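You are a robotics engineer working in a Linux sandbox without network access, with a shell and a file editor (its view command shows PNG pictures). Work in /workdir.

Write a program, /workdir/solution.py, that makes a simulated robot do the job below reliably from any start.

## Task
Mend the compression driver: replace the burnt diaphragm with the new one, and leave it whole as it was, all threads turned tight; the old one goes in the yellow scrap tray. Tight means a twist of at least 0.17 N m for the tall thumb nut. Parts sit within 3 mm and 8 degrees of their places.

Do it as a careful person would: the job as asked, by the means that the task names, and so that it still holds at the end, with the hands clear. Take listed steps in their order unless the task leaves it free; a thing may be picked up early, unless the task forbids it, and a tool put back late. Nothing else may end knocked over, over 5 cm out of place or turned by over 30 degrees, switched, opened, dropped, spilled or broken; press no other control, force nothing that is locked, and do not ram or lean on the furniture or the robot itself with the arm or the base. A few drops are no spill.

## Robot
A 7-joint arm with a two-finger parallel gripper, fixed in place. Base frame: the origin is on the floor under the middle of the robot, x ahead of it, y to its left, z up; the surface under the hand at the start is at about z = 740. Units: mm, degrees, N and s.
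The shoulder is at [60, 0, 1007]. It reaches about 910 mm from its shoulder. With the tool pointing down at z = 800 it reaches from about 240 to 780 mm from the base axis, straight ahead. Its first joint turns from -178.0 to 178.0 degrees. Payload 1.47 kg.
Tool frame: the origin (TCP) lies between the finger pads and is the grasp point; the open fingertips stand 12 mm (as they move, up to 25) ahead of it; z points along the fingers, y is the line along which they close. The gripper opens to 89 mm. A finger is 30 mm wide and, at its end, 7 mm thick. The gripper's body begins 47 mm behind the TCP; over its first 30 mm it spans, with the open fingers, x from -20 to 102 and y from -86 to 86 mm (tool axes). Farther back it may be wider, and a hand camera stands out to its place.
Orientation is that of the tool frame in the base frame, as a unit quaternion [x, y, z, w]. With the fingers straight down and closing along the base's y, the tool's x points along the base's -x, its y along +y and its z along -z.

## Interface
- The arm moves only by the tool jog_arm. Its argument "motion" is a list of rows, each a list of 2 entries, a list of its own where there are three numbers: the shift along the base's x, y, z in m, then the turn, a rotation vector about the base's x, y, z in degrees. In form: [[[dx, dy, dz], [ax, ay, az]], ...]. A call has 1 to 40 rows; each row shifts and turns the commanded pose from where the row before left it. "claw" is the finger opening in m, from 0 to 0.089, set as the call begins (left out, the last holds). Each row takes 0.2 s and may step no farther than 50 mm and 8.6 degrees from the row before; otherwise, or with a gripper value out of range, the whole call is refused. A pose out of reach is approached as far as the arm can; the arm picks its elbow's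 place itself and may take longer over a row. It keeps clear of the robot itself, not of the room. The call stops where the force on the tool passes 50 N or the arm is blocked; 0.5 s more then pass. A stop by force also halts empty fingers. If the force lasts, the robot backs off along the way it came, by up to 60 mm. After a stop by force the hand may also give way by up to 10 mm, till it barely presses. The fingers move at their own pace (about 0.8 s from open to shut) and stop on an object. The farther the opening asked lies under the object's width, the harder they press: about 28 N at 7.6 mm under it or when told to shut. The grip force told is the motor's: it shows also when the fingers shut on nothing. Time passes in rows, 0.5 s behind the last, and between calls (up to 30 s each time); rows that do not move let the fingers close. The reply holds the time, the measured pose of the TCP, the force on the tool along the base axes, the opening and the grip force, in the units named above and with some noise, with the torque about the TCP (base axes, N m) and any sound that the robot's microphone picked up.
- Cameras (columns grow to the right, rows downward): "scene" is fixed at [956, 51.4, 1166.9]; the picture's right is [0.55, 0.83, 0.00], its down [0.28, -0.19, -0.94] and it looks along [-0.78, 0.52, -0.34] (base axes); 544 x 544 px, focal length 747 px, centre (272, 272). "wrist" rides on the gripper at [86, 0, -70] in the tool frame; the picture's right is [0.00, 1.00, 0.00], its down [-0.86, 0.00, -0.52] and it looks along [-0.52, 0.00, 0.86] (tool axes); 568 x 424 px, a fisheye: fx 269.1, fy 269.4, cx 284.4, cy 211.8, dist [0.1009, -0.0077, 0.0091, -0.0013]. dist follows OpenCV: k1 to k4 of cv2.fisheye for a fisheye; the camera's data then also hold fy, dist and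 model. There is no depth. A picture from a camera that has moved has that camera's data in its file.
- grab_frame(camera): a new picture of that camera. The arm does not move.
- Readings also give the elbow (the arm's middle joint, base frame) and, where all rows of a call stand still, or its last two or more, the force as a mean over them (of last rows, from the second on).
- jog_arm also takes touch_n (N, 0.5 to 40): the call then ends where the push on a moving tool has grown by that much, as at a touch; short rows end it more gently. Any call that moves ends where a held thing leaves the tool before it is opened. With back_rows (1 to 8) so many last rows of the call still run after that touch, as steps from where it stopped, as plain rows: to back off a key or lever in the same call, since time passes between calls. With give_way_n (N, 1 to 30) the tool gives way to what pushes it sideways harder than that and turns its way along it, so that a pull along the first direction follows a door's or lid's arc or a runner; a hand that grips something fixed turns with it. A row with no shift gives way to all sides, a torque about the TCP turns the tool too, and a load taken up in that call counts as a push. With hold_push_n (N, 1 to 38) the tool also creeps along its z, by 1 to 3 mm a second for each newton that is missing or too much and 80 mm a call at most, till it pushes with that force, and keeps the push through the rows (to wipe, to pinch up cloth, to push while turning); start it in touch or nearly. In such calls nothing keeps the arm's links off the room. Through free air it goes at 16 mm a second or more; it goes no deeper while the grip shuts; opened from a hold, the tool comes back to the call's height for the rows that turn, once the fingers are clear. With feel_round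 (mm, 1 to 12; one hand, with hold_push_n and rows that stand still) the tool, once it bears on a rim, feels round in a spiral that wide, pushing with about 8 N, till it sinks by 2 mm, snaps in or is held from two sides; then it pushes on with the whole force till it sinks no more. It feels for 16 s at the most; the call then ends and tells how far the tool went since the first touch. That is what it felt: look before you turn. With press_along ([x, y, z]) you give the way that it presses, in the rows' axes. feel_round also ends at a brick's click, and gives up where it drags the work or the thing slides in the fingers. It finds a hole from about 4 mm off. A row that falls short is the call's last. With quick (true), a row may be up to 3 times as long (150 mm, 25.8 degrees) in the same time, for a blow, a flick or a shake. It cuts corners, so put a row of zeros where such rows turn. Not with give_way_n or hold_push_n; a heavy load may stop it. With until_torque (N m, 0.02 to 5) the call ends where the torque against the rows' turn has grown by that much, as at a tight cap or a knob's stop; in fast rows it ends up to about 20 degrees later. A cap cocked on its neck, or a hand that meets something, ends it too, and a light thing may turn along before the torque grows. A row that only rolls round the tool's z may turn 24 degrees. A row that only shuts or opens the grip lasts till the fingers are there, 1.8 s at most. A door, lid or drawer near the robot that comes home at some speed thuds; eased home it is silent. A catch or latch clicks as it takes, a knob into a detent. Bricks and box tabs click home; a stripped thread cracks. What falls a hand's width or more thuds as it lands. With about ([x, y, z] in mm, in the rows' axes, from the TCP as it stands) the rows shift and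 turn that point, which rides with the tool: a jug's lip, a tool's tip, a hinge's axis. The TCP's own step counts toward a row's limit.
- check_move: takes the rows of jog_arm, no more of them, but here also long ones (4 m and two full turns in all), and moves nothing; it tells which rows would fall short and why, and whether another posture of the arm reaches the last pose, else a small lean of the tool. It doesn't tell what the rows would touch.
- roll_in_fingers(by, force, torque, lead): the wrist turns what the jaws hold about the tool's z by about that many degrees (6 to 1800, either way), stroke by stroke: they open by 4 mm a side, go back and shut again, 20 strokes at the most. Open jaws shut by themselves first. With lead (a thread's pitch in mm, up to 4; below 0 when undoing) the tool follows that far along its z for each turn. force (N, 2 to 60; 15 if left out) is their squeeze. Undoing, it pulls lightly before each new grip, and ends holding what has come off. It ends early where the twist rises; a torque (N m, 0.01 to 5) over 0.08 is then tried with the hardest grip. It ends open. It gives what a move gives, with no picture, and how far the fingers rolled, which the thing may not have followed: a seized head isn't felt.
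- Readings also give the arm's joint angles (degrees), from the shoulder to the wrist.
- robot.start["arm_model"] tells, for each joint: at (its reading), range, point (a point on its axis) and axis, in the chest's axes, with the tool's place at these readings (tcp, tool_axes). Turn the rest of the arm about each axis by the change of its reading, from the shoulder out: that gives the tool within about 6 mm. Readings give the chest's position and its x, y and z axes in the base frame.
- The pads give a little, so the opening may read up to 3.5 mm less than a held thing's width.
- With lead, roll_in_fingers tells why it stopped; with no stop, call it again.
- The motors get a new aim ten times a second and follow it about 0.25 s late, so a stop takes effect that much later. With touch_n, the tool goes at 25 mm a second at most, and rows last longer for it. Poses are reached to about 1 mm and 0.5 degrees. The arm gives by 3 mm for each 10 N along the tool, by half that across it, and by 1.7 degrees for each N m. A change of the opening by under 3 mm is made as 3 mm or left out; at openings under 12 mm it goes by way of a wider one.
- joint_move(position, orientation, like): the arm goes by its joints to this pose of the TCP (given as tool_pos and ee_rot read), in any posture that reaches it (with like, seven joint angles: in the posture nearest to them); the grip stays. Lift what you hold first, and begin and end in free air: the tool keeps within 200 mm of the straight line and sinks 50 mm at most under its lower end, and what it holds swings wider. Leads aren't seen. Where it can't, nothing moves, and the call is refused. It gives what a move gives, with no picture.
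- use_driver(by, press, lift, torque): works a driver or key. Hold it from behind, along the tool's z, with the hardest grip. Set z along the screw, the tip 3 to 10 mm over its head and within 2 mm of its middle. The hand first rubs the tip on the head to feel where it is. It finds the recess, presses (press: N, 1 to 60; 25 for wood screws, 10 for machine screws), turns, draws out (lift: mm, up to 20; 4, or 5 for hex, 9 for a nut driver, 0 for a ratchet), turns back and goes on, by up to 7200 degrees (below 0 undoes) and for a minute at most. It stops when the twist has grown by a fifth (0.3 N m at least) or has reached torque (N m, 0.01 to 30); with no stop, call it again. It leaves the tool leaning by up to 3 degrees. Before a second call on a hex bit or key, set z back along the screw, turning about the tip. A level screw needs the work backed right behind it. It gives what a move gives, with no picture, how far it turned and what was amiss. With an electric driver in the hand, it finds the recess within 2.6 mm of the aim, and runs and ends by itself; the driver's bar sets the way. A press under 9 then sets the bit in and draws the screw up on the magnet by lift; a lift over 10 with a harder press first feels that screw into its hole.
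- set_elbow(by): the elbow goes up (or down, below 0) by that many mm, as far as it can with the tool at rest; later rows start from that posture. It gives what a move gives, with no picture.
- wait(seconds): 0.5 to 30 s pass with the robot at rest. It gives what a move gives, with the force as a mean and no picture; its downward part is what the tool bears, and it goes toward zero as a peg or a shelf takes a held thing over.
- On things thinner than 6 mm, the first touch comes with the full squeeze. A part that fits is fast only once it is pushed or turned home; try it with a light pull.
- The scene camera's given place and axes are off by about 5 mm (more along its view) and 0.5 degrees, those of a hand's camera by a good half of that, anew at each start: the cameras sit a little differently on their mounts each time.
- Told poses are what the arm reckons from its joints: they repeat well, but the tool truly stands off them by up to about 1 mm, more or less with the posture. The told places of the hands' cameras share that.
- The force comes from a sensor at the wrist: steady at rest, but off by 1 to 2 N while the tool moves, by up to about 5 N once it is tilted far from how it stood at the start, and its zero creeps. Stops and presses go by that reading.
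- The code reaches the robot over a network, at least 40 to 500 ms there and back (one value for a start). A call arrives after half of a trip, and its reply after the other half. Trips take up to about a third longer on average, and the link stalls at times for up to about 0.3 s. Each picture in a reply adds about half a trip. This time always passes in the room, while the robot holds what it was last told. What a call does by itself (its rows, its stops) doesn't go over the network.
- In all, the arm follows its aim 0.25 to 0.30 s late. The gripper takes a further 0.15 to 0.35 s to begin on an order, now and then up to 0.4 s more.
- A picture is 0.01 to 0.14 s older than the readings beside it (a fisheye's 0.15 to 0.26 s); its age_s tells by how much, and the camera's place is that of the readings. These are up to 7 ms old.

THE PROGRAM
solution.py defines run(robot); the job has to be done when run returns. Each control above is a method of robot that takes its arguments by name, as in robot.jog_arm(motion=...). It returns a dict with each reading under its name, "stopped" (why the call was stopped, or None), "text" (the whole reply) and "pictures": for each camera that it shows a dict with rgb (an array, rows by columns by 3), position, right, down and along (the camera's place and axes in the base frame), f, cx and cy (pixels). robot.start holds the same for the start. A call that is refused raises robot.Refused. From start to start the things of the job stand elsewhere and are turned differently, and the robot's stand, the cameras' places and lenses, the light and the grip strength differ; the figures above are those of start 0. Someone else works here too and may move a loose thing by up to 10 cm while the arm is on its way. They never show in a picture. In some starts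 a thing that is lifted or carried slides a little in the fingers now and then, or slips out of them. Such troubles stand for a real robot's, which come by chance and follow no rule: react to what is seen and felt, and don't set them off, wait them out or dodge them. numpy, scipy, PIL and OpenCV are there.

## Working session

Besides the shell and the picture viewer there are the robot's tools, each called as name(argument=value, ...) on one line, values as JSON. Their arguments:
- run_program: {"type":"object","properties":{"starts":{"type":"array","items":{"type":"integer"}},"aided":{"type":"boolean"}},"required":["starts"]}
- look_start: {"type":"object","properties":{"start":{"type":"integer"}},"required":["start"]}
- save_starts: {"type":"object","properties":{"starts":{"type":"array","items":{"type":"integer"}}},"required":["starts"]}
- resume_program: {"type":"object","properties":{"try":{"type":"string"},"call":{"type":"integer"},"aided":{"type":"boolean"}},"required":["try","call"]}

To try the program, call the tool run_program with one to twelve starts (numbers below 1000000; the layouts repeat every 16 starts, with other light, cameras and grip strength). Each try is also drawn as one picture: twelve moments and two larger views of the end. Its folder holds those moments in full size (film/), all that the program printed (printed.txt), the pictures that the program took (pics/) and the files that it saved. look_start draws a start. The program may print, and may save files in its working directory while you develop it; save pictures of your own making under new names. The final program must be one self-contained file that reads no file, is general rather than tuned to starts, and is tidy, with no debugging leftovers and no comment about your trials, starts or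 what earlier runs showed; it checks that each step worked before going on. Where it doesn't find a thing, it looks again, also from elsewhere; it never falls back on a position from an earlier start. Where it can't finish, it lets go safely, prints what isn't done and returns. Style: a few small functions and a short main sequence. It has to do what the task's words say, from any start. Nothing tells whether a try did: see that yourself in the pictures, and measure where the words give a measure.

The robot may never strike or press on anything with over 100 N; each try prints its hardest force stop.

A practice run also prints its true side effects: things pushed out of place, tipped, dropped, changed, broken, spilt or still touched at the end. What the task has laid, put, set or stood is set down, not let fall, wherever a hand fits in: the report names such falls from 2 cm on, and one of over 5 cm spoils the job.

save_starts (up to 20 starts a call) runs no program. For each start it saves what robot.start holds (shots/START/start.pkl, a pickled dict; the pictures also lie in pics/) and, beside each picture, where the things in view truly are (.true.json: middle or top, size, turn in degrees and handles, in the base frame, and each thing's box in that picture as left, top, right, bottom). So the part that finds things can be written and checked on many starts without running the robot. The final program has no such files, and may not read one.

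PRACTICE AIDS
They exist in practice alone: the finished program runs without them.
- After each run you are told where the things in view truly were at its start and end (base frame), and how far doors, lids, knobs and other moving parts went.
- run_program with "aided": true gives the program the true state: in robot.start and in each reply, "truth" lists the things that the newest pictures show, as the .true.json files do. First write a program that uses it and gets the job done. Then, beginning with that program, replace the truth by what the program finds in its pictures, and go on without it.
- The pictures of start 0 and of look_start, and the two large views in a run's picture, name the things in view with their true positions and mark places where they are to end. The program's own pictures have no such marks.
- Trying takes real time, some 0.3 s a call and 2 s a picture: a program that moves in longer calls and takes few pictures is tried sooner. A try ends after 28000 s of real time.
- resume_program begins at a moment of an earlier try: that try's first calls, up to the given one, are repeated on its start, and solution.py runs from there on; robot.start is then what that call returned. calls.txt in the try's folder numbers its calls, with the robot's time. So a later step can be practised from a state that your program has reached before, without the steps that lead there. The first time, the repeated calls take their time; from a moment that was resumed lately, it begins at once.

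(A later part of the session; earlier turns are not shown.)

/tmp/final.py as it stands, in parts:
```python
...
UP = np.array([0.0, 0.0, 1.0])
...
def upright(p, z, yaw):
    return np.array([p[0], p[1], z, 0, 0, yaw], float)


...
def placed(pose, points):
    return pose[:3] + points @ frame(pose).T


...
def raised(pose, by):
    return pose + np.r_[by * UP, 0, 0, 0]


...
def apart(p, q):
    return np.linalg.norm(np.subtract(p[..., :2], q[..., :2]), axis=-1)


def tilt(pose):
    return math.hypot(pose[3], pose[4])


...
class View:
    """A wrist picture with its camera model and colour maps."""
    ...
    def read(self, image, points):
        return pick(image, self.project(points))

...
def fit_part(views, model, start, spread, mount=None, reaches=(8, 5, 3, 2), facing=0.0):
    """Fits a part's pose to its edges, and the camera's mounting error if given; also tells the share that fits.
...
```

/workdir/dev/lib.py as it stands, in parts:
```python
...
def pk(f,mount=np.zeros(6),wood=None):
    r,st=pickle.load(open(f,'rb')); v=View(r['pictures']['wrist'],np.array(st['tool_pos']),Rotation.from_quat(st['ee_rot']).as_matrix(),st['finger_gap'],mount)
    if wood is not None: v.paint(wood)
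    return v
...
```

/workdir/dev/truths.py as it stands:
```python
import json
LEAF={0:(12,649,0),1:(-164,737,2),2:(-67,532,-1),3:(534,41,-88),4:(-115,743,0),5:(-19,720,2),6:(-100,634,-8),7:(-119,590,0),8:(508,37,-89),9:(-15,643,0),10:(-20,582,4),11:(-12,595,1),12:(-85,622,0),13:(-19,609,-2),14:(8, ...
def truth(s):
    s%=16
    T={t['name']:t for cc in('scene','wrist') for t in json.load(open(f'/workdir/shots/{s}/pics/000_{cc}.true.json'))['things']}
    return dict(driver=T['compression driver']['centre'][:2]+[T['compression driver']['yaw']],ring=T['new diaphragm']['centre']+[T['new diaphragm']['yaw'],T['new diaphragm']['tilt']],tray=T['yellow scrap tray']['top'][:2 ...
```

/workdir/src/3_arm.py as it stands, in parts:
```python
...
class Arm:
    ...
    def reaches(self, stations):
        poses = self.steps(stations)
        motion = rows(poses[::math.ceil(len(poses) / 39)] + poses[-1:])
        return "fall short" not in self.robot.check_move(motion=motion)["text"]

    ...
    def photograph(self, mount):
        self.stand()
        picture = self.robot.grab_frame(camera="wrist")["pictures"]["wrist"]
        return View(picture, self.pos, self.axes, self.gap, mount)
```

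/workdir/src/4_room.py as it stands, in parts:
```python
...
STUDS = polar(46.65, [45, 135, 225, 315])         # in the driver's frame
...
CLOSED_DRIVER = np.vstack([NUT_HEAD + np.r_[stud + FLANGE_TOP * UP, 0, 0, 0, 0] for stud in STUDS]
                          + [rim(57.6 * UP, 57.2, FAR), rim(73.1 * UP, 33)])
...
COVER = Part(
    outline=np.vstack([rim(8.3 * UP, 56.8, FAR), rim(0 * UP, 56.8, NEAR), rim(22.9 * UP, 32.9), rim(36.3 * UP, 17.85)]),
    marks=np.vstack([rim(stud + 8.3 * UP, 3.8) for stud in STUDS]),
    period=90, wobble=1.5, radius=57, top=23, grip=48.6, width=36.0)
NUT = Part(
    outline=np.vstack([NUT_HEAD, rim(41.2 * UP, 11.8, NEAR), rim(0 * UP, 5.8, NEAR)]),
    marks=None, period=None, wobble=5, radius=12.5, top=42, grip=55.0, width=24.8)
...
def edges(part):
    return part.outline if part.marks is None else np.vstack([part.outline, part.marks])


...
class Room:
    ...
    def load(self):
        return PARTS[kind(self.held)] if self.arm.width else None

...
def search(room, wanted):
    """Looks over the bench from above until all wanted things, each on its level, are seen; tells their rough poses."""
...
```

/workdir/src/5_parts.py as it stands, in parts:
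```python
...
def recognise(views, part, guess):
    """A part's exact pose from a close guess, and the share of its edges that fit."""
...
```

View /workdir/runs/031_start154/film.png

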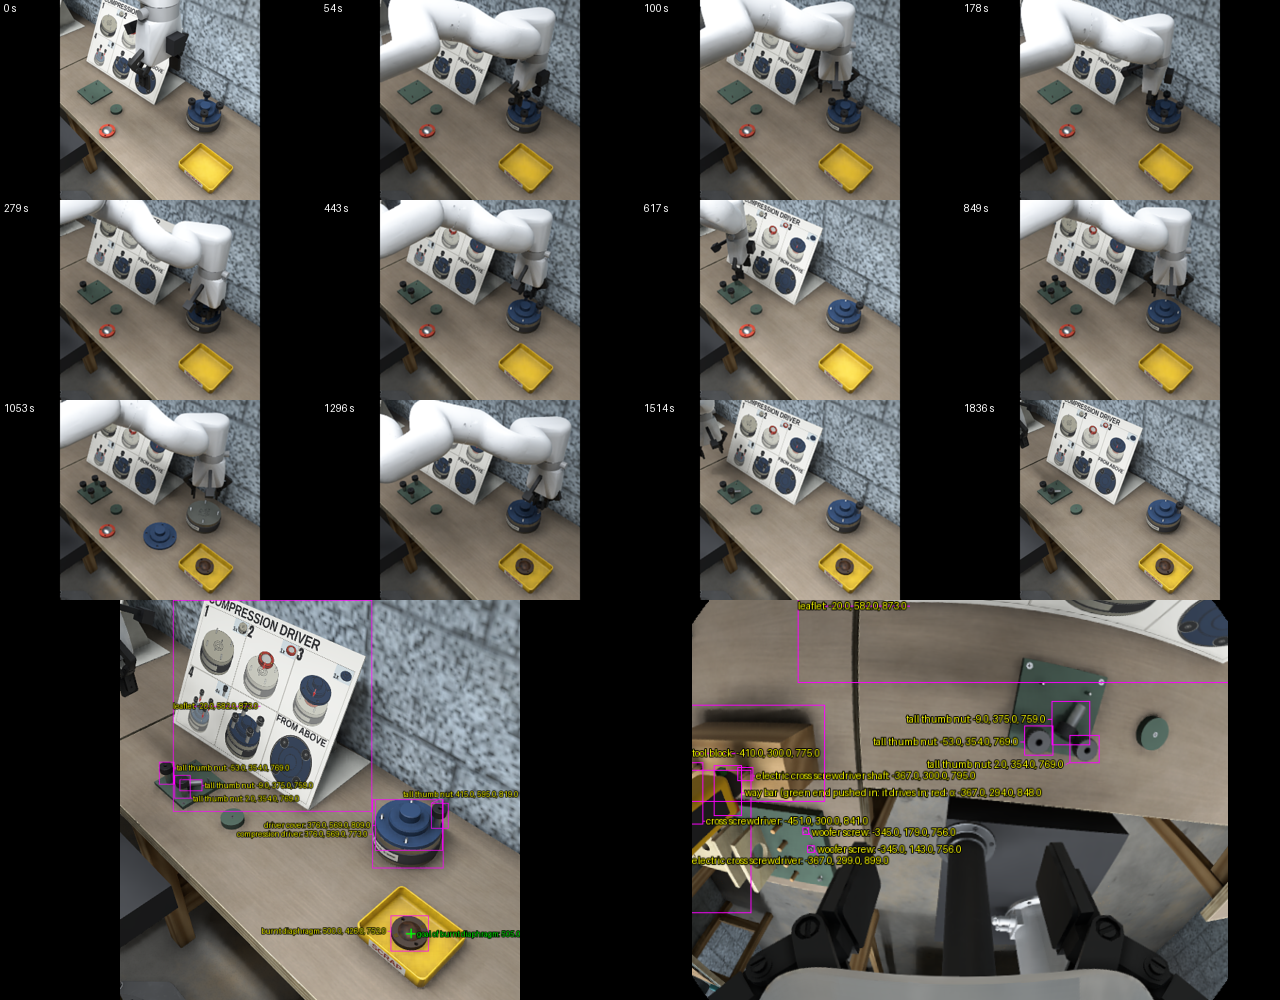

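```bash
cd /workdir && ls runs/031_start149/pics | grep png | tail -48 | tr '\n' ' '; python3 - <<'EOF'
import cv2,glob,numpy as np
fs=sorted(glob.glob('/workdir/runs/031_start149/pics/*_wrist.png'),key=lambda f:int(f.split('/')[-1].split('_')[0]))[-48:]
ims=[]
for f in fs[::2]:
    im=cv2.imread(f)[20:400,60:510]; im=cv2.resize(im,None,fx=.6,fy=.6,interpolation=cv2.INTER_AREA); cv2.putText(im,f.split('/')[-1][:4],(4,14),0,.5,(0,255,255),1); ims.append(im)
cv2.imwrite('/workdir/pics/a.png',np.vstack([np.hstack(ims[i:i+6]) for i in range(0,24,6)]))
EOF
awk 'NR>770 && NR<925' runs/031_start149/calls.txt | sed 's/ s / /; s/jog_arm/j/; s/check_move/c/; s/grab_frame/PIC/' | tr '\n' ';'
```

```text
591_wrist.png 601_wrist.png 632_wrist.png 636_wrist.png 640_wrist.png 645_wrist.png 658_wrist.png 689_wrist.png 693_wrist.png 697_wrist.png 702_wrist.png 712_wrist.png 745_wrist.png 749_wrist.png 762_wrist.png 766_wrist.png 770_wrist.png 774_wrist.png 779_wrist.png 783_wrist.png 787_wrist.png 791_wrist.png 795_wrist.png 799_wrist.png 803_wrist.png 818_wrist.png 822_wrist.png 826_wrist.png 831_wrist.png 835_wrist.png 850_wrist.png 854_wrist.png 868_wrist.png 872_wrist.png 885_wrist.png 889_wrist.png 906_wrist.png 910_wrist.png 925_wrist.png 930_wrist.png 948_wrist.png 952_wrist.png 956_wrist.png 960_wrist.png 964_wrist.png 978_wrist.png 982_wrist.png 997_wrist.png 771 1613.2 j;772 1613.2 PIC;773 1615.2 c;774 1618.2 j;775 1619.2 j;776 1620.4 j;777 1621.6 j;778 1624.1 j;779 1626.1 j;780 1628.2 j;781 1628.4 c;782 1629.1 j;783 1630.3 j;784 1630.4 c;785 1633.8 j;786 1634.8 j;787 1634.9 PIC;788 1635.2 c;789 1642.4 j;790 1643.4 j;791 1643.4 PIC;792 1644.2 c;793 1648.6 j;794 1649.6 j;795 1650.8 j;796 1653.3 j;797 1655.3 j;798 1657.3 j;799 1657.5 c;800 1658.1 j;801 1659.1 j;802 1659.3 c;803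 1663.7 j;804 1664.7 j;805 1664.8 PIC;806 1665.1 c;807 1672.3 j;808 1673.3 j;809 1673.4 PIC;810 1674.4 c;811 1680.8 j;812 1681.8 j;813 1683.1 j;814 1685.3 j;815 1687.5 j;816 1690.0 j;817 1690.6 j;818 1690.7 c;819 1695.4 j;820 1696.4 j;821 1696.4 PIC;822 1696.8 c;823 1704.0 j;824 1705.0 j;825 1705.1 PIC;826 1706.0 c;827 1709.0 j;828 1710.0 set_elbow;829 1711.0 j;830 1712.2 j;831 1713.4 j;832 1715.7 j;833 1717.7 j;834 1719.9 j;835 1720.0 c;836 1720.7 j;837 1721.8 j;838 1722.7 set_elbow;839 1722.8 c;840 1726.2 j;841 1727.2 j;842 1727.3 PIC;843 1727.7 c;844 1734.9 j;845 1735.9 j;846 1735.9 PIC;847 1736.9 c;848 1741.3 j;849 1742.3 j;850 1743.5 j;851 1744.7 j;852 1747.0 j;853 1749.2 j;854 1751.3 j;855 1751.6 c;856 1752.3 j;857 1753.3 j;858 1753.4 c;859 1757.5 j;860 1758.5 j;861 1758.5 PIC;862 1758.9 c;863 1766.1 j;864 1767.0 set_elbow;865 1768.0 j;866 1768.1 PIC;867 1770.0 set_elbow;868 1770.1 c;869 1773.0 j;870 1774.2 set_elbow;871 1775.2 j;872 1776.5 j;873 1777.7 j;874 1780.1 j;875 1782.3 j;876 1784.3 j;877 1784.5 c;878 1785.6 j;879 1786.6 j;880 1786.7 c;881 1790.0 j;882 1791.0 j;883 1791.0 PIC;884 1791.4 c;885 1798.7 j;886 1799.7 j;887 1799.7 PIC;888 1801.5 c;889 1802.9 j;890 1804.0 j;891 1804.0 PIC;892 1804.3 c;893 1808.1 j;894 1809.1 j;895 1809.2 PIC;896 1809.5 c;897 1813.3 j;898 1814.4 j;899 1814.4 PIC;900 1817.1 c;901 1820.3 j;902 1821.3 j;903 1822.5 j;904 1824.8 j;905 1827.0 j;906 1829.0 j;907 1829.1 c;908 1830.3 j;909 1831.3 j;910 1831.5 c;911 1834.9 j;912 1835.9 j;913 1836.0 PIC;914 1836.3 c;915 1843.5 j;916 1844.6 j;917 1844.6 PIC;918 1847.2 c;919 1851.7 j;920 1852.7 j;921 1853.9 j;922 1855.1 j;923 1857.3 j;924 1859.3 j;
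```

View /workdir/pics/a.png

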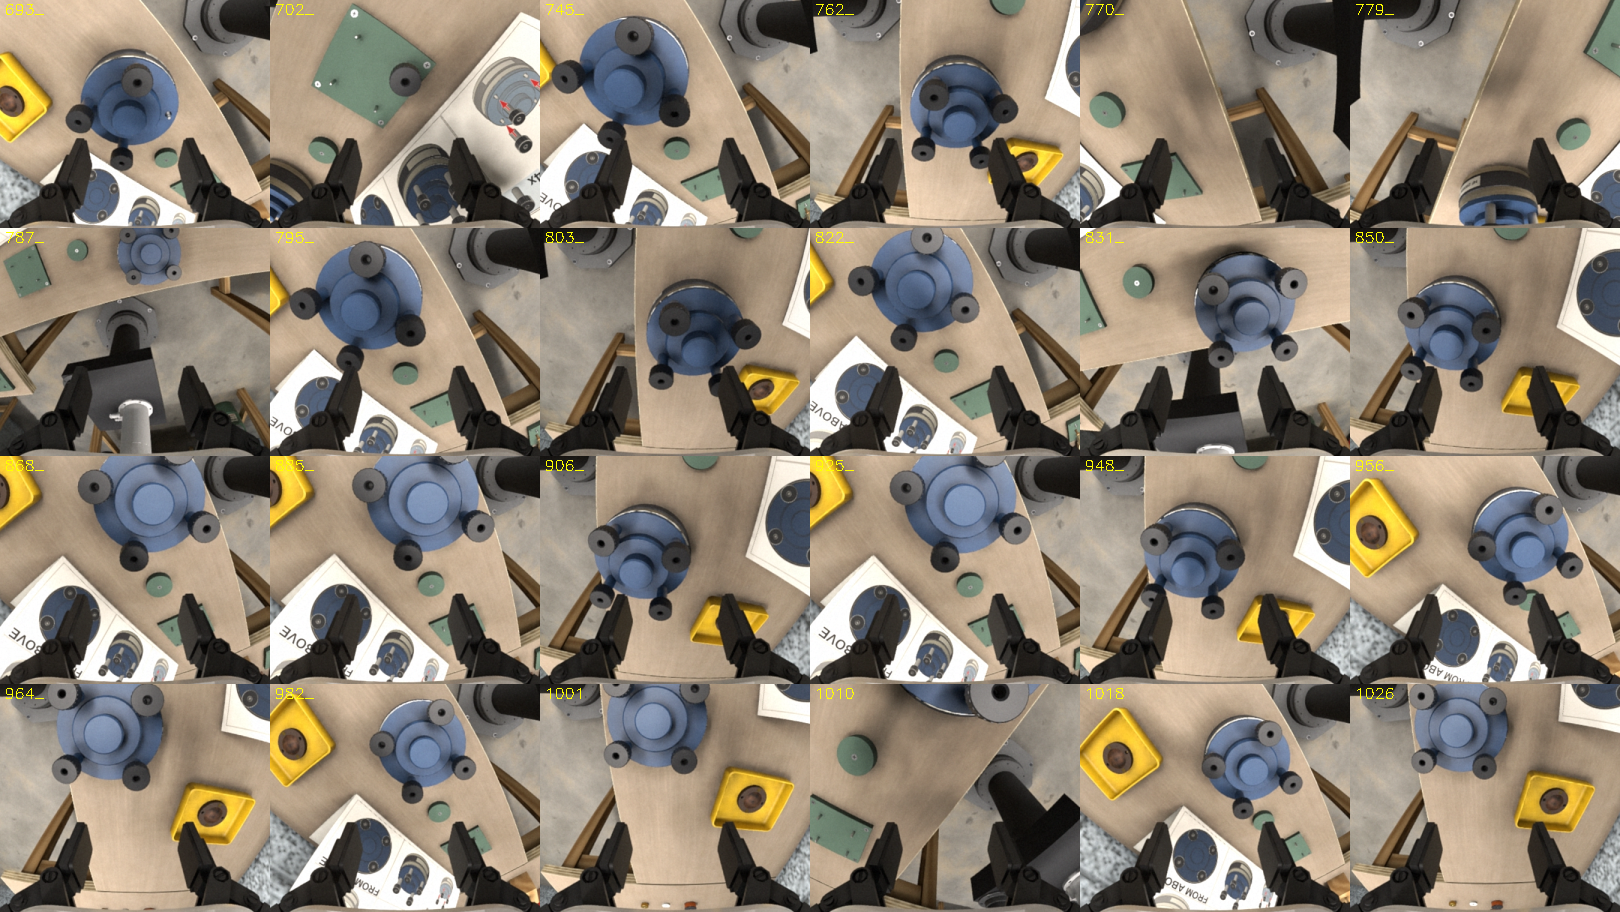

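```bash
cd /workdir && sed -n '/take off nut 1/,/take off nut 2/p' runs/030_start150/log.txt | grep -E "288|144|axis|## loc" | sed -E 's/jog_ //; s/ j [-0-9. ]+$//' | cut -c1-190 | head -44;  sed -n '/screw on nut 2/,/screw on nut 1/p' runs/030_start150/log.txt | sed -n '/## start/,$p' | sed -E 's/jog_ //' | cut -c1-200 | head -24
```

```text
## locate nut 1 last [172.61 527.36 798.3 ] fit [168.83 531.02 798.57   5.04   4.89  -0.  ] 0.57
## locate nut 1 last [172.61 527.36 798.3 ] fit [168.36 530.19 798.49   3.89   5.55  -0.  ] 0.57
## locate nut 1 last [168.29 530.4  811.1 ] fit [169.93 528.44 805.48  -7.83  -4.71   0.  ] 0.19
## locate nut 1 last [168.29 530.4  811.1 ] fit [169.62 526.04 798.7    0.     0.    -0.  ] 0.79
88 144.5 [0.3, 0.2, 0.4] -164 {'claw': 0.0338} -> [169.0, 526.6, 853.6] -66.2 F [0.5, -0.4, -0.2] M [0.06, 0.07, 0.0] g 33.7 0.0
## off nut 1 2296.0 axis [170.33 526.3  858.3 ] seen [169.62 526.04 798.7    0.     0.    -0.  ] stud [172.61 527.36 740.3 ]
## locate nut 1 last [-152.1   454.96  748.84] fit [-152.92  454.98  748.25   -0.      0.     99.49] 0.8
## start 0.25 [188.2 462.1 858.3] [-1.45 -1.    5.63]
711 1401.1 [0.0, 0.0, 2.5] 0  -> [188.2, 462.0, 858.3] 158.6 F [0.0, 1.9, -0.45] M [0.09, 0.2, 0.01] g 24.4 27.9 j 7.8 -83.1  
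712 1402.3 [0.0, 0.0, 2.5] 0  -> [188.2, 462.0, 858.3] 158.6 F [0.46, 4.04, -4.49] M [0.15, 0.18, 0.02] g 24.4 27.9 j 7.9 -83.1  
713 1403.5 [0.0, 0.0, 2.5] 0  -> [188.2, 462.0, 858.3] 158.6 F [1.89, 5.22, -9.62] M [0.23, 0.16, 0.02] g 24.4 27.7 j 7.9 -83.0  
714 1406.3 [-2.1, 0.4, -4.8] 60 {'claw': 0.0338} -> [186.4, 462.3, 858.3] -141.2 F [0.7, -0.4, -0.5] M [0.08, 0.11, 0.0] g 33.7 0.0 j 15.1 -141.5  
715 1411.1 [0.0, 0.0, 0.0] -288 {'until_torque': 0.12, 'claw': 0.0128} -> [187.9, 461.9, 857.7] -69.6 F [3.89, 0.06, -0.45] M [0.12, 0.21, 0.02] g 24.4 28.0 j -7.9 143.0  
716 1415.5 [0.4, 0.1, -0.6] 288 {'claw': 0.0338} -> [187.3, 462.5, 857.5] -141.1 F [1.2, -0.7, -0.4] M [0.12, 0.18, -0.01] g 33.7 0.0 j 16.1 -141.1  
717 1420.7 [0.0, 0.0, 0.0] -288 {'until_torque': 0.12, 'claw': 0.0128} -> [187.4, 462.5, 857.0] -69.3 F [0.8, 0.11, -0.36] M [0.14, 0.13, -0.02] g 24.8 27.7 j -12.0 141.8  
718 1424.9 [-0.0, 0.1, -0.6] 288 {'claw': 0.0338} -> [187.3, 462.5, 858.0] -141.5 F [1.1, -0.6, -0.1] M [0.11, 0.18, -0.01] g 34.0 0.1 j 16.1 -141.2  
719 1429.7 [0.0, 0.0, 0.0] -288 {'until_torque': 0.12, 'claw': 0.0128} -> [187.7, 462.6, 857.4] -69.1 F [2.21, -2.19, -0.22] M [0.1, 0.09, -0.03] g 24.4 28.1 j -11.3 141.8  
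720 1434.6 [0.2, -0.2, -0.6] 288 {'claw': 0.0338} -> [187.4, 462.5, 856.4] -141.5 F [0.7, -0.8, -0.3] M [0.14, 0.11, -0.01] g 33.7 0.0 j 17.0 -140.6  
721 1439.8 [0.0, 0.0, 0.0] -288 {'until_torque': 0.12, 'claw': 0.0128} -> [187.4, 462.2, 855.9] -69.4 F [0.92, 0.1, -0.25] M [0.12, 0.14, -0.02] g 24.8 27.9 j -11.8 142.0  
722 1444.8 [-0.0, 0.1, -0.6] 288 {'claw': 0.0338} -> [187.3, 462.3, 855.7] -141.5 F [1.0, -0.5, -0.5] M [0.09, 0.15, -0.01] g 33.7 0.1 j 17.2 -140.9  
723 1450.0 [0.0, 0.0, 0.0] -288 {'until_torque': 0.12, 'claw': 0.0128} -> [187.6, 462.4, 854.8] -69.2 F [1.07, -0.31, -0.28] M [0.15, 0.14, -0.03] g 24.8 28.0 j -10.5 141.8  
724 1454.2 [0.0, 0.0, -0.6] 288 {'claw': 0.0338} -> [187.2, 461.9, 856.0] -141.2 F [0.8, -0.7, -0.3] M [0.12, 0.13, -0.01] g 33.7 0.0 j 13.8 -141.7  
725 1458.8 [0.0, 0.0, 0.0] -288 {'until_torque': 0.12, 'claw': 0.0128} -> [187.6, 462.2, 855.6] -69.4 F [2.92, -2.0, -0.3] M [0.13, 0.15, -0.01] g 24.4 28.0 j -9.4 142.1  
726 1463.7 [0.3, -0.2, -0.6] 288 {'claw': 0.0338} -> [188.0, 462.3, 855.3] -141.5 F [1.1, -0.5, -0.5] M [0.09, 0.17, -0.01] g 33.7 0.1 j 14.6 -141.5  
727 1469.1 [0.0, 0.0, 0.0] -288 {'until_torque': 0.12, 'claw': 0.0128} -> [187.4, 462.6, 853.8] -69.2 F [1.06, 0.02, -0.29] M [0.13, 0.14, -0.02] g 24.8 27.8 j -9.1 142.1  
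728 1474.2 [0.0, 0.1, -0.6] 288 {'claw': 0.0338} -> [187.1, 462.1, 854.3] -141.4 F [0.9, -0.5, -0.1] M [0.09, 0.13, 0.0] g 34.0 0.1 j 15.1 -141.0  
729 1476.9 [0.0, 0.0, 0.0] -288 {'until_torque': 0.12, 'claw': 0.0128} -> [187.6, 462.2, 854.1] 119.9 F [0.8, -0.9, -0.2] M [0.13, 0.17, -0.09] g 24.1 28.0 j 9.1 -43.7 stopped in row 9: the torque gre
## on nut 2 2114.66 1 axis [188.49 462.03 853.6 ] goal [187.63 462.11 798.3    0.     0.     0.  ]
730 1478.9 [0.0, 0.0, 0.0] 0 {'claw': 0.0358} -> [187.6, 462.2, 854.0] 120.0 F [0.92, -0.68, -0.26] M [0.12, 0.14, -0.01] g 35.3 0.2 j 9.1 -43.7  
731 1480.1 [0.0, 0.0, 26.0] 0  -> [187.6, 461.8, 879.8] 120.0 F [1.0, -0.5, -0.5] M [0.1, 0.16, -0.01] g 35.6 0.0 j 9.5 -44.2  
733 1484.4 [25.0, 1.9, -1.0] 65 {'claw': 0.07} -> [212.7, 464.5, 878.7] -175.0 F [1.1, -0.7, -0.2] M [0.12, 0.17, -0.01] g 70.3 0.0 j 14.7 -110.6  
```

```bash
cd /workdir && sed -n '/take off nut 1/,/take off nut 2/p' runs/030_start150/log.txt | sed -E 's/jog_ //; s/ M \[[^]]*\]//' | cut -c1-170 | grep -v picture | head -42; for d in runs/030_* runs/029_*; do echo -n "${d#*start}: "; grep -E "^## locate nut . last" $d/log.txt | head -1 | cut -c1-110; done
```

```text
## ===== take off nut 1 73.5
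58 80.2 [303.9, 58.8, 70.9] -33  -> [152.4, 540.6, 879.7] -31.8 F [0.1, -0.2, 0.0] g 69.6 0.0 j -16.3 107.2  
59 81.2 [0.0, 0.0, 0.0] 0  -> [152.5, 540.2, 879.7] -31.8 F [0.02, -0.26, -0.14] g 69.6 0.1 j -16.3 107.2  
62 89.7 [65.8, -7.0, 10.0] 220  -> [218.3, 533.7, 889.7] -171.6 F [0.0, -0.1, -0.4] g 69.6 0.1 j 11.6 -111.4  
63 90.7 [0.0, 0.0, 0.0] 0  -> [218.3, 533.9, 889.8] -171.9 F [0.01, -0.22, -0.38] g 69.6 0.0 j 11.6 -111.3  
## locate nut 1 last [172.61 527.36 798.3 ] fit [168.83 531.02 798.57   5.04   4.89  -0.  ] 0.57
## locate nut 1 last [172.61 527.36 798.3 ] fit [168.36 530.19 798.49   3.89   5.55  -0.  ] 0.57
## grab nut 1 [173.68 526.46 853.1    3.89   5.55 148.45] 1.35
66 101.5 [-41.2, -8.7, -12.2] -39 {'claw': 0.0358} -> [176.4, 524.1, 877.7] 148.9 F [0.1, -0.3, 0.0] g 35.6 0.0 j 10.3 -75.9  
67 102.5 [0.0, 0.0, 0.0] 0  -> [176.5, 524.1, 877.7] 148.9 F [0.16, -0.33, -0.1] g 35.6 0.0 j 10.3 -76.0  
68 103.7 [-0.4, 0.5, 0.0] 0  -> [176.0, 524.9, 877.7] 148.9 F [0.11, -0.34, -0.12] g 35.6 0.0 j 10.4 -75.9  
69 106.1 [-2.3, 1.6, -23.8] 0 {'touch_n': 4} -> [174.3, 527.1, 853.8] 148.9 F [0.0, 0.1, -0.2] g 35.6 0.0 j 10.5 -75.6  
70 108.3 [0.0, 0.0, 0.0] 0 {'claw': 0.0128} -> [174.0, 526.8, 854.2] 148.9 F [0.1, -0.19, -0.11] g 24.1 28.2 j 10.6 -75.6  
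71 110.7 [0.0, 0.0, 20.0] 0  -> [176.7, 523.0, 870.3] 148.6 F [4.6, -2.5, -16.1] g 24.1 26.6 j 10.7 -75.3  
## route nut 1 168.37 100.3
73 112.2 [-325.3, -72.3, -42.5] -30  -> [173.9, 526.9, 876.8] 148.9 F [0.1, -0.1, 0.2] g 12.5 0.0 j 11.0 -75.4 stopped in row 1: the held thing left the tool; the command
74 113.2 [0.0, 0.0, 40.0] 0  -> [173.9, 526.9, 916.1] 148.9 F [0.2, 0.1, -0.5] g 12.5 0.1 j 11.6 -75.1  
76 116.8 [19.1, 7.2, -24.9] 40 {'claw': 0.07} -> [193.6, 534.2, 892.3] -171.5 F [0.4, -0.1, 0.1] g 70.3 0.1 j 15.5 -108.2  
77 117.8 [0.0, 0.0, 0.0] 0  -> [193.1, 533.8, 892.1] -171.6 F [0.16, -0.16, 0.02] g 70.3 0.2 j 15.5 -108.1  
80 127.4 [-63.1, 19.9, 10.0] -220  -> [129.4, 554.1, 901.7] -31.7 F [0.7, -0.2, 0.2] g 70.3 0.0 j -0.5 114.2  
81 128.4 [0.0, 0.0, 0.0] 0  -> [129.2, 554.1, 901.7] -31.6 F [0.34, -0.32, 0.02] g 70.3 0.0 j -0.5 114.2  
## locate nut 1 last [168.29 530.4  811.1 ] fit [169.93 528.44 805.48  -7.83  -4.71   0.  ] 0.19
## locate nut 1 last [168.29 530.4  811.1 ] fit [169.62 526.04 798.7    0.     0.    -0.  ] 0.79
84 133.9 [39.7, -27.9, -28.6] 48 {'claw': 0.0358} -> [169.1, 525.7, 873.4] 16.1 F [0.2, -0.1, 0.2] g 35.3 0.0 j 1.9 62.6  
85 135.4 [0.0, 0.0, -20.0] 0 {'touch_n': 6} -> [169.4, 525.9, 853.0] 16.1 F [-0.1, -0.2, 0.0] g 35.3 0.1 j 1.9 62.7  
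86 137.4 [0.0, 0.0, 0.0] -82 {'claw': 0.0338} -> [169.5, 526.4, 853.4] -66.3 F [0.1, 0.0, 0.1] g 35.3 0.1 j -8.8 141.6  
87 141.1 [0.0, 0.0, 0.0] 164 {'claw': 0.0128} -> [169.9, 526.4, 853.5] 98.1 F [2.26, 1.29, 1.02] g 24.4 27.5 j 15.0 -15.1  
88 144.5 [0.3, 0.2, 0.4] -164 {'claw': 0.0338} -> [169.0, 526.6, 853.6] -66.2 F [0.5, -0.4, -0.2] g 33.7 0.0 j -9.5 141.5  
89 147.9 [0.0, 0.0, 0.0] 164 {'claw': 0.0128} -> [169.8, 526.7, 853.4] 98.4 F [2.04, 1.93, -0.1] g 24.8 27.9 j 14.9 -15.4  
90 151.3 [0.3, 0.3, 0.4] -164 {'claw': 0.0338} -> [170.0, 526.6, 854.3] -66.2 F [0.1, -0.1, -0.1] g 34.0 0.1 j -9.8 141.6  
91 154.9 [0.0, 0.0, 0.0] 164 {'claw': 0.0128} -> [169.8, 525.9, 854.8] 98.1 F [0.32, -0.97, 2.37] g 24.4 27.2 j 14.5 -15.5  
92 157.9 [-0.0, -0.1, 0.4] -164 {'claw': 0.0338} -> [169.7, 526.2, 854.5] -66.2 F [0.3, -0.2, -0.2] g 33.7 0.0 j -10.1 141.2  
93 161.5 [0.0, 0.0, 0.0] 164 {'claw': 0.0128} -> [169.8, 526.2, 855.0] 98.1 F [0.67, -1.23, 2.53] g 24.8 28.1 j 14.2 -15.5  
94 164.7 [0.0, -0.1, 0.4] -164 {'claw': 0.0338} -> [170.0, 526.2, 855.1] -66.2 F [0.2, -0.1, 0.3] g 34.0 0.0 j -9.7 141.2  
95 168.3 [0.0, 0.0, 0.0] 164 {'claw': 0.0128} -> [170.0, 526.6, 855.5] 98.3 F [0.83, -0.47, 2.66] g 24.1 28.0 j 14.7 -15.3  
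96 171.5 [0.1, -0.0, 0.4] -164 {'claw': 0.0338} -> [169.9, 525.8, 855.4] -66.4 F [0.5, -0.4, -0.1] g 33.3 0.1 j -9.5 141.6  
97 174.9 [0.0, 0.0, 0.0] 164 {'claw': 0.0128} -> [169.8, 526.9, 855.9] 98.1 F [0.47, 1.68, 2.17] g 24.8 27.9 j 14.9 -15.1  
98 178.1 [0.0, 0.3, 0.4] -164 {'claw': 0.0338} -> [169.8, 526.7, 855.7] -66.1 F [0.2, -0.1, -0.1] g 34.0 0.1 j -9.5 141.3  
99 181.5 [0.0, 0.0, 0.0] 164 {'claw': 0.0128} -> [170.1, 525.9, 855.9] 98.0 F [0.6, -0.48, 0.05] g 24.4 28.0 j 14.6 -15.3  
100 184.7 [0.0, -0.0, 0.4] -164 {'claw': 0.0338} -> [170.5, 526.0, 856.2] -66.0 F [0.4, -0.3, 0.1] g 33.7 0.1 j -9.5 141.1  
101 188.3 [0.0, 0.0, 0.0] 164 {'claw': 0.0128} -> [169.9, 526.3, 856.5] 98.1 F [-0.04, -0.96, 2.63] g 24.8 28.1 j 14.7 -15.1  
102 191.3 [-0.1, -0.1, 0.4] -164 {'claw': 0.0338} -> [169.9, 525.9, 855.9] -66.2 F [0.4, -0.2, 0.1] g 34.0 0.1 j -9.6 141.2  
135: ## locate nut 1 last [177.99 542.24 797.7 ] fit [178.   542.56 797.84   0.    -0.    -0.  ] 0.76
136: ## locate nut 1 last [ 357.27 -241.1   798.  ] fit [ 357.36 -241.24  797.66    0.      0.     -0.  ] 0.76
137: ## locate nut 1 last [271.29 458.69 798.3 ] fit [271.54 458.64 798.24  -0.     0.     0.  ] 0.77
138: ## locate nut 1 last [336.95 543.47 797.9 ] fit [337.05 543.44 798.08  -0.    -0.     0.  ] 0.72
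139: ## locate nut 1 last [250.79 458.78 798.4 ] fit [250.87 458.82 798.37   0.    -0.     0.  ] 0.69
140: ## locate nut 1 last [212.48 563.01 798.3 ] fit [212.36 562.94 798.14  -0.     0.    -0.  ] 0.76
141: ## locate nut 1 last [144.69 400.3  798.  ] fit [144.93 400.21 798.12  -0.     0.    -0.  ] 0.78
142: ## locate nut 1 last [275.05 443.5  797.7 ] fit [275.09 444.09 797.06  -0.    -0.    -0.  ] 0.59
143: ## locate nut 1 last [175.67 454.83 797.8 ] fit [175.65 455.03 797.71  -0.     0.    -0.  ] 0.66
150: ## locate nut 1 last [172.61 527.36 798.3 ] fit [168.83 531.02 798.57   5.04   4.89  -0.  ] 0.57
123: ## locate nut 1 last [250.88 459.47 798.  ] fit [251.16 459.55 798.53  -0.    -0.     0.  ] 0.73
128: ## locate nut 1 last [285.26 521.2  798.5 ] fit [285.5  521.18 798.74  -0.    -0.    -0.  ] 0.8
129: ## locate nut 1 last [104.64 512.49 798.1 ] fit [104.94 512.37 798.29   0.     0.     0.  ] 0.77
130: ## locate nut 1 last [256.64 484.33 798.2 ] fit [256.96 484.34 798.74   0.     0.    -0.  ] 0.74
131: ## locate nut 1 last [ 343.44 -273.09  798.6 ] fit [ 343.55 -273.24  798.38    0.      0.      0.  ] 0.76
132: ## locate nut 1 last [150.58 633.15 797.6 ] fit [150.56 633.19 797.89   0.    -0.    -0.  ] 0.74
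133: ## locate nut 1 last [176.5  464.23 798.7 ] fit [176.59 464.26 798.71   0.     0.     0.  ] 0.75
134: ## locate nut 1 last [172.92 526.88 797.8 ] fit [172.93 526.97 797.79   0.     0.    -0.  ] 0.71
```

```bash
cd /workdir
cat > /tmp/t5.py <<'EOF'
exec(open('/workdir/dev/lib.py').read())
import re, multiprocessing as mp
def job(d):
    out=[]
    try: room=pickle.load(open(d+'/room03.pkl','rb'))
    except Exception: return out
    L=open(d+'/log.txt').read().split('\n'); prev=''
    for i,l in enumerate(L):
        if l.startswith('## locate nut') and ' picture' in L[i-1]:
            a,b=[np.array(list(map(float,x.split()))) for x in re.findall(r'\[([^]]*)\]',l)]
            if min(abs(a[2]-740-h) for h in (58,8.2))>2.5: continue
            ns=[int(x.split()[0]) for x in L[:i] if ' picture' in x][-2:]
            V=[pk(d+'/v%03d.pkl'%n,room['mount']) for n in ns]; g=np.r_[a,0,0,0]
            p,s=fit_part(V,NUT.outline,g,[4,4,3,6,6,.01],reaches=(12,8,5,3,2))
            u,su=fit_part(V,NUT.outline,upright(placed(p,42*UP),p[2],0),[2,2,2,.01,.01,2],reaches=(5,3,2))
            w,sw=fit_part(V,NUT.outline,g,[4,4,3,.01,.01,.01],reaches=(12,8,5,3,2))
            out.append((d[5:],ns[-1],tilt(p),s,float(l.split()[-1]),su,sw,apart(b,a),apart(u,a),apart(w,a),u[2]-a[2],w[2]-a[2]))
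    return out
with mp.Pool(6) as P: R=sum(P.map(job,sys.argv[1:]),[])
pickle.dump(R,open('/tmp/R.pkl','wb'))
A=np.array([r[2:] for r in R]); print(len(R)); print(np.percentile(A,[0,1,5,50,95,99,100],axis=0))
for r in R:
    if r[2]>4.5 or min(r[4:7])<.55: print(r[0],r[1],np.array(r[2:]))
EOF
time python3 /tmp/t5.py runs/030_* runs/029_* runs/028_* runs/022_*
```

```text
523
[[  0.02   0.56   0.18   0.57   0.57   0.01   0.01   0.    -1.56  -1.55]
 [  0.07   0.61   0.57   0.61   0.62   0.04   0.03   0.03  -1.18  -1.16]
 [  0.17   0.68   0.68   0.68   0.68   0.07   0.07   0.07  -0.76  -0.75]
 [  0.64   0.77   0.77   0.77   0.77   0.3    0.29   0.3   -0.01  -0.  ]
 [  1.6    0.84   0.83   0.83   0.83   1.22   1.15   1.15   0.5    0.5 ]
 [  2.89   0.86   0.85   0.86   0.86   3.33   1.92   1.92   0.77   0.76]
 [  6.38   0.88   0.87   0.88   0.88 209.36   4.11   4.1    2.83   1.92]]
030_start143 628 [6.38 0.56 0.56 0.66 0.68 4.31 0.48 0.46 0.24 0.24]
022_start114 778 [4.38 0.62 0.22 0.67 0.68 1.66 0.45 0.44 0.21 0.21]
022_start114 787 [  0.89   0.61   0.18   0.63   0.64 209.36   0.62   0.6    1.81   1.66]
022_start114 796 [  5.42   0.61   0.18   0.57   0.58 209.36   0.54   0.54   2.83   1.92]
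real	3m10.450s
user	6m9.331s
sys	0m3.606s
```

```bash
cd /workdir && cat > dev/pics.py <<'EOF'
# views from a final-build run's pics/ folder
import json
def _cam():
    r,st=pickle.load(open('/workdir/runs/030_start150/v005.pkl','rb')); p=r['pictures']['wrist']; T=Rotation.from_quat(st['ee_rot']).as_matrix()
    return T.T@(p['position']-np.array(st['tool_pos'])), T.T@np.array([p[k] for k in ('right','down','along')]).T
_o,_C=_cam()
def pv(f,mount=np.zeros(6),gap=70):
    p=json.load(open(f.replace('.png','.json'))); p={k:np.array(v) if isinstance(v,list) and k!='dist' else v for k,v in p.items()}; p['rgb']=cv2.imread(f)[...,::-1].copy()
    T=Rotation.from_matrix(np.array([p[k] for k in ('right','down','along')]).T@_C.T).as_matrix()
    return View(p,p['position']-T@_o,T,gap,mount)
def pics_of(d): return sorted(glob.glob(d+'/pics/*_wrist.png'),key=lambda f:int(f.split('/')[-1].split('_')[0]))
EOF
cat > /tmp/t6.py <<'EOF'
exec(open('/workdir/dev/lib.py').read()); exec(open('/workdir/dev/pics.py').read())
d='runs/031_start149'; F=pics_of(d); num=[int(f.split('/')[-1].split('_')[0]) for f in F]; print(num[:14])
V=[pv(f) for f in F[5:9]]
fit,s=fit_part(V,CLOSED_DRIVER,np.array([213,492,740,0,0,-8.]),[10,10,10,.01,.01,5],np.zeros(6),(12,8,5,3,2)); print(fit,s)
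mount=raised(fit[6:],fit[2]-740); drv=upright(fit,740,fit[5]); print(placed(drv,STUDS))
for pair in ((632,636),(689,693),(745,749),(762,766)):
    V=[pv(F[num.index(n)],mount) for n in pair]
    print(pair,'cover',fit_part(V,edges(COVER),raised(drv,50),[3,3,.01,.01,.01,2]))
    for st in placed(drv,STUDS):
        g=upright(st,798,0); print('   ',st[:2],*recognise(V,NUT,g),*fit_part(V,NUT.outline,g,[4,4,3,.01,.01,.01],reaches=(12,8,5,3,2)))
EOF
python3 /tmp/t6.py
```

```text
[0, 5, 9, 12, 16, 23, 29, 36, 43, 58, 63, 68, 74, 80]
[213.77 491.38 737.95  -0.    -0.    -8.29   2.06  -0.74   0.    -0.32  -0.12   0.21] 0.7990043559427504
[[251.17 519.27 740.  ]
 [185.89 528.78 740.  ]
 [176.38 463.49 740.  ]
 [241.66 453.98 740.  ]]
(632, 636) cover (array([212.15, 490.75, 790.  ,   0.  ,  -0.  ,  -6.57]), 0.6261343012704175)
    [251.17 519.27] [248.86 520.58 797.89  -0.     0.    -0.  ] 0.7103825136612022 [248.87 520.57 797.86  -0.     0.     0.  ] 0.7049180327868853
    [185.89 528.78] [183.06 527.8  797.27   0.     0.    -0.  ] 0.7010309278350515 [183.06 527.83 797.27   0.     0.    -0.  ] 0.6752577319587629
    [176.38 463.49] [170.28 460.69 801.64   0.     0.     0.  ] 0.09183673469387756 [175.31 461.74 803.19  -0.     0.    -0.  ] 0.15979381443298968
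    [241.66 453.98] [242.96 457.86 797.17  -0.    -0.     0.  ] 0.19672131147540983 [240.73 458.19 796.61  -0.    -0.    -0.  ] 0.21212121212121213
(689, 693) cover (array([212.25, 489.88, 790.  ,   0.  ,  -0.  ,  -9.23]), 0.5349206349206349)
    [251.17 519.27] [249.59 519.78 797.37   0.    -0.    -0.  ] 0.8617021276595744 [249.56 519.76 797.4    0.    -0.    -0.  ] 0.8563829787234043
    [185.89 528.78] [183.72 527.18 797.86   0.    -0.    -0.  ] 0.7918781725888325 [183.72 527.16 797.87   0.    -0.    -0.  ] 0.766497461928934
    [176.38 463.49] [177.15 465.48 799.81   0.     0.     0.  ] 0.14012738853503184 [177.96 464.25 800.62  -0.     0.    -0.  ] 0.16560509554140126
    [241.66 453.98] [241.47 453.81 797.53   0.     0.    -0.  ] 0.806282722513089 [241.47 453.8  797.53   0.     0.     0.  ] 0.806282722513089
(745, 749) cover (array([210.53, 491.39, 790.  ,  -0.  ,   0.  ,  -7.27]), 0.5582137161084529)
    [251.17 519.27] [248.93 519.02 797.77   0.    -0.     0.  ] 0.7985611510791367 [248.94 519.02 797.78   0.    -0.    -0.  ] 0.7913669064748201
    [185.89 528.78] [183.7  530.07 797.77   0.     0.    -0.  ] 0.8650306748466258 [183.7  530.06 797.79   0.     0.     0.  ] 0.8765432098765432
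    [176.38 463.49] [172.67 465.09 797.68  -0.     0.     0.  ] 0.7046632124352331 [172.68 465.08 797.69  -0.     0.     0.  ] 0.7046632124352331
    [241.66 453.98] [237.77 453.9  797.84  -0.     0.     0.  ] 0.78125 [237.82 453.91 797.79  -0.     0.     0.  ] 0.7708333333333334
(762, 766) cover (array([213.74, 491.4 , 790.  ,   0.  ,  -0.  , -10.63]), 0.15483870967741936)
    [251.17 519.27] [247.09 519.95 793.37  -2.26   4.91  -0.  ] 0.21621621621621623 [251.15 519.83 795.3    0.     0.     0.  ] 0.16778523489932887
    [185.89 528.78] [184.42 528.87 797.65   5.33   2.67  -0.  ] 0.140625 [185.23 527.45 797.35   0.    -0.    -0.  ] 0.1958762886597938
    [176.38 463.49] [173.02 460.85 797.84   0.    -0.     0.  ] 0.14948453608247422 [173.78 463.06 798.89  -0.    -0.     0.  ] 0.15979381443298968
    [241.66 453.98] [242.48 452.04 798.    -6.86  -1.77   0.  ] 0.19786096256684493 [240.65 457.1  798.24  -0.    -0.     0.  ] 0.1925133689839572
```

```bash
cd /workdir && cat > dev/drift.py <<'EOF'
import re,sys,numpy as np
for d in sys.argv[1:]:
    try: L=open(d+'/log.txt').read().split('\n')
    except OSError: continue
    off,on,drv=[],[],[]; ph=''; F={'take':[0],'scre':[0],'tigh':[0]}; pull=[0]
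    for l in L:
        if l.startswith('## ====='): ph=l[9:13]
        if l.startswith('## locate'):
            a,b=[np.array(list(map(float,x.split()))) for x in re.findall(r'\[([^]]*)\]',l)]
            if 'driver' in l: drv.append(np.hypot(*(b-np.r_[a,0,0,0])[:2]))
            if 'nut' in l and abs(a[2]-798)<1.5 and float(l.split()[-1])>.6: (off if ph=='take' else on).append(np.hypot(*(b[:2]-a[:2])))
        m=re.search(r"'claw': 0.0128\}.* F \[([^]]*)\]",l)
        if m and ph in F: F[ph].append(np.hypot(*list(map(float,m[1].split(',')))[:2]))
        m=re.search(r"\[0.0, 0.0, [12].5\] 0 .* F \[([^]]*)\]",l)
        if m: f=list(map(float,m[1].split(','))); pull.append(f[2])
    print(d[5:],'off',np.round(off,1),'drv',np.round(drv,1),'on',np.round(on,1),'F',[(round(np.mean(F[k]),1).item(),round(float(max(F[k])),1)) for k in ('take','scre')],'pull',min(pull))
EOF
python3 dev/drift.py runs/030_* runs/029_* runs/028_*
```

```text
030_start135 off [0.3 0.1 0.2 0.4] drv [0.5] on [0.3 0.3 0.2 0.1] F [(1.2, 6.6), (1.3, 4.3)] pull -10.09
030_start136 off [0.2 0.1 0.5 0.4] drv [0.3] on [0.5 0.7 0.3 0.5] F [(1.3, 4.4), (1.4, 3.8)] pull -7.16
030_start137 off [0.3 0.2 0.6 0.4] drv [0.2] on [0.6 0.4 0.1 0.4] F [(1.5, 5.3), (1.3, 3.6)] pull -11.43
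030_start138 off [0.1 0.2 0.1 0. ] drv [0.] on [0.5 0.9 1.6 1.2] F [(1.0, 6.5), (1.3, 4.1)] pull -11.0
030_start139 off [0.1 0.6 0.4 0.5] drv [0.3] on [0.4 1.9 0.6 1.6] F [(1.3, 4.5), (1.6, 6.5)] pull -9.73
030_start140 off [0.1 0.1 0.1 0.1] drv [0.1] on [0.2 0.3 0.4 0.4] F [(1.4, 4.6), (1.6, 6.3)] pull -10.64
030_start141 off [0.3 0.1 0.1 0.2] drv [0.5] on [0.1 0.2 0.1 0.1] F [(1.3, 4.7), (0.8, 2.3)] pull -8.47
030_start142 off [0.2 0.1 0.5] drv [0.4] on [0.8 0.1 0.1] F [(1.1, 3.7), (1.5, 4.3)] pull -12.47
030_start143 off [0.2 0.4 0.3] drv [0.4] on [0.1 0.3 0.1 0.2] F [(1.8, 5.5), (1.0, 2.9)] pull -9.83
030_start150 off [1.6 3.6 1.8] drv [2.2] on [0.4 0.4 0.5 1.9] F [(1.0, 4.0), (1.3, 3.9)] pull -10.43
029_start123 off [0.3 0.3 0.  0.4] drv [0.3] on [0.5 0.2 0.4 0.4] F [(1.3, 4.1), (1.2, 3.4)] pull -9.06
029_start128 off [0.2 0.1 0.1 0.2] drv [0.2] on [1.1 0.8 0.3 0.9] F [(1.3, 3.9), (1.1, 4.2)] pull -10.8
029_start129 off [0.3 0.2 0.5 0.4] drv [0.4] on [0.2 0.2 0.4 0.2] F [(1.2, 5.0), (1.1, 3.0)] pull -10.47
029_start130 off [0.3 0.1 0.3 0.1] drv [0.2] on [0.1 0.9 0.2 0.6] F [(0.9, 3.4), (0.9, 3.0)] pull -9.56
029_start131 off [0.2 0.1 0.3 0.4] drv [0.3] on [1.  0.5 0.2 0.1] F [(0.9, 3.0), (1.4, 6.0)] pull -9.13
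029_start132 off [0.  0.2 0.2 0.4] drv [0.6] on [0.4 0.3 0.2 0.9] F [(1.1, 5.2), (2.1, 6.5)] pull -10.47
029_start133 off [0.1 0.1 0.2 0.2] drv [0.1] on [0.1 0.4 0.3 0.5] F [(1.2, 4.0), (1.0, 3.6)] pull -8.95
029_start134 off [0.1 0.9 1.3 0.2] drv [] on [] F [(1.2, 6.1), (0.0, 0.0)] pull -8.14
028_start120 off [0.3 0.1 0.4 0.2] drv [0.4] on [1.7 1.2 1.2 0.1] F [(1.3, 4.7), (1.4, 4.0)] pull -10.76
028_start121 off [0.1 0.  0.3 0.1] drv [0.2 0.1 0.  0.1] on [0.4 0.1 0.2 0.4] F [(1.5, 4.5), (2.3, 4.6)] pull -11.03
028_start122 off [0.3 0.1 0.6 0.6] drv [0.1] on [0.3 0.2 1.5 0.8] F [(1.2, 3.2), (1.0, 4.9)] pull -11.39
028_start123 off [] drv [] on [] F [(0.0, 0.0), (0.0, 0.0)] pull 0
028_start124 off [0.2 0.2 0.3 0.3] drv [0.2] on [0.1 0.2 0.5 0.3] F [(1.4, 5.8), (1.3, 5.5)] pull -10.43
028_start125 off [0.2 0.1 0.3 0.1] drv [0.3] on [0.2 0.  0.5 0.4] F [(1.8, 4.1), (1.1, 3.5)] pull -10.51
028_start126 off [0.1 0.1 0.2 0.5] drv [0.5] on [1.9 1.3 1.  0.1] F [(1.2, 4.6), (1.3, 4.9)] pull -9.24
028_start127 off [0.2 0.2 0.3 0.2] drv [0.5] on [2.  0.6 0.6 0.8] F [(1.1, 3.0), (0.9, 3.5)] pull -8.5
```

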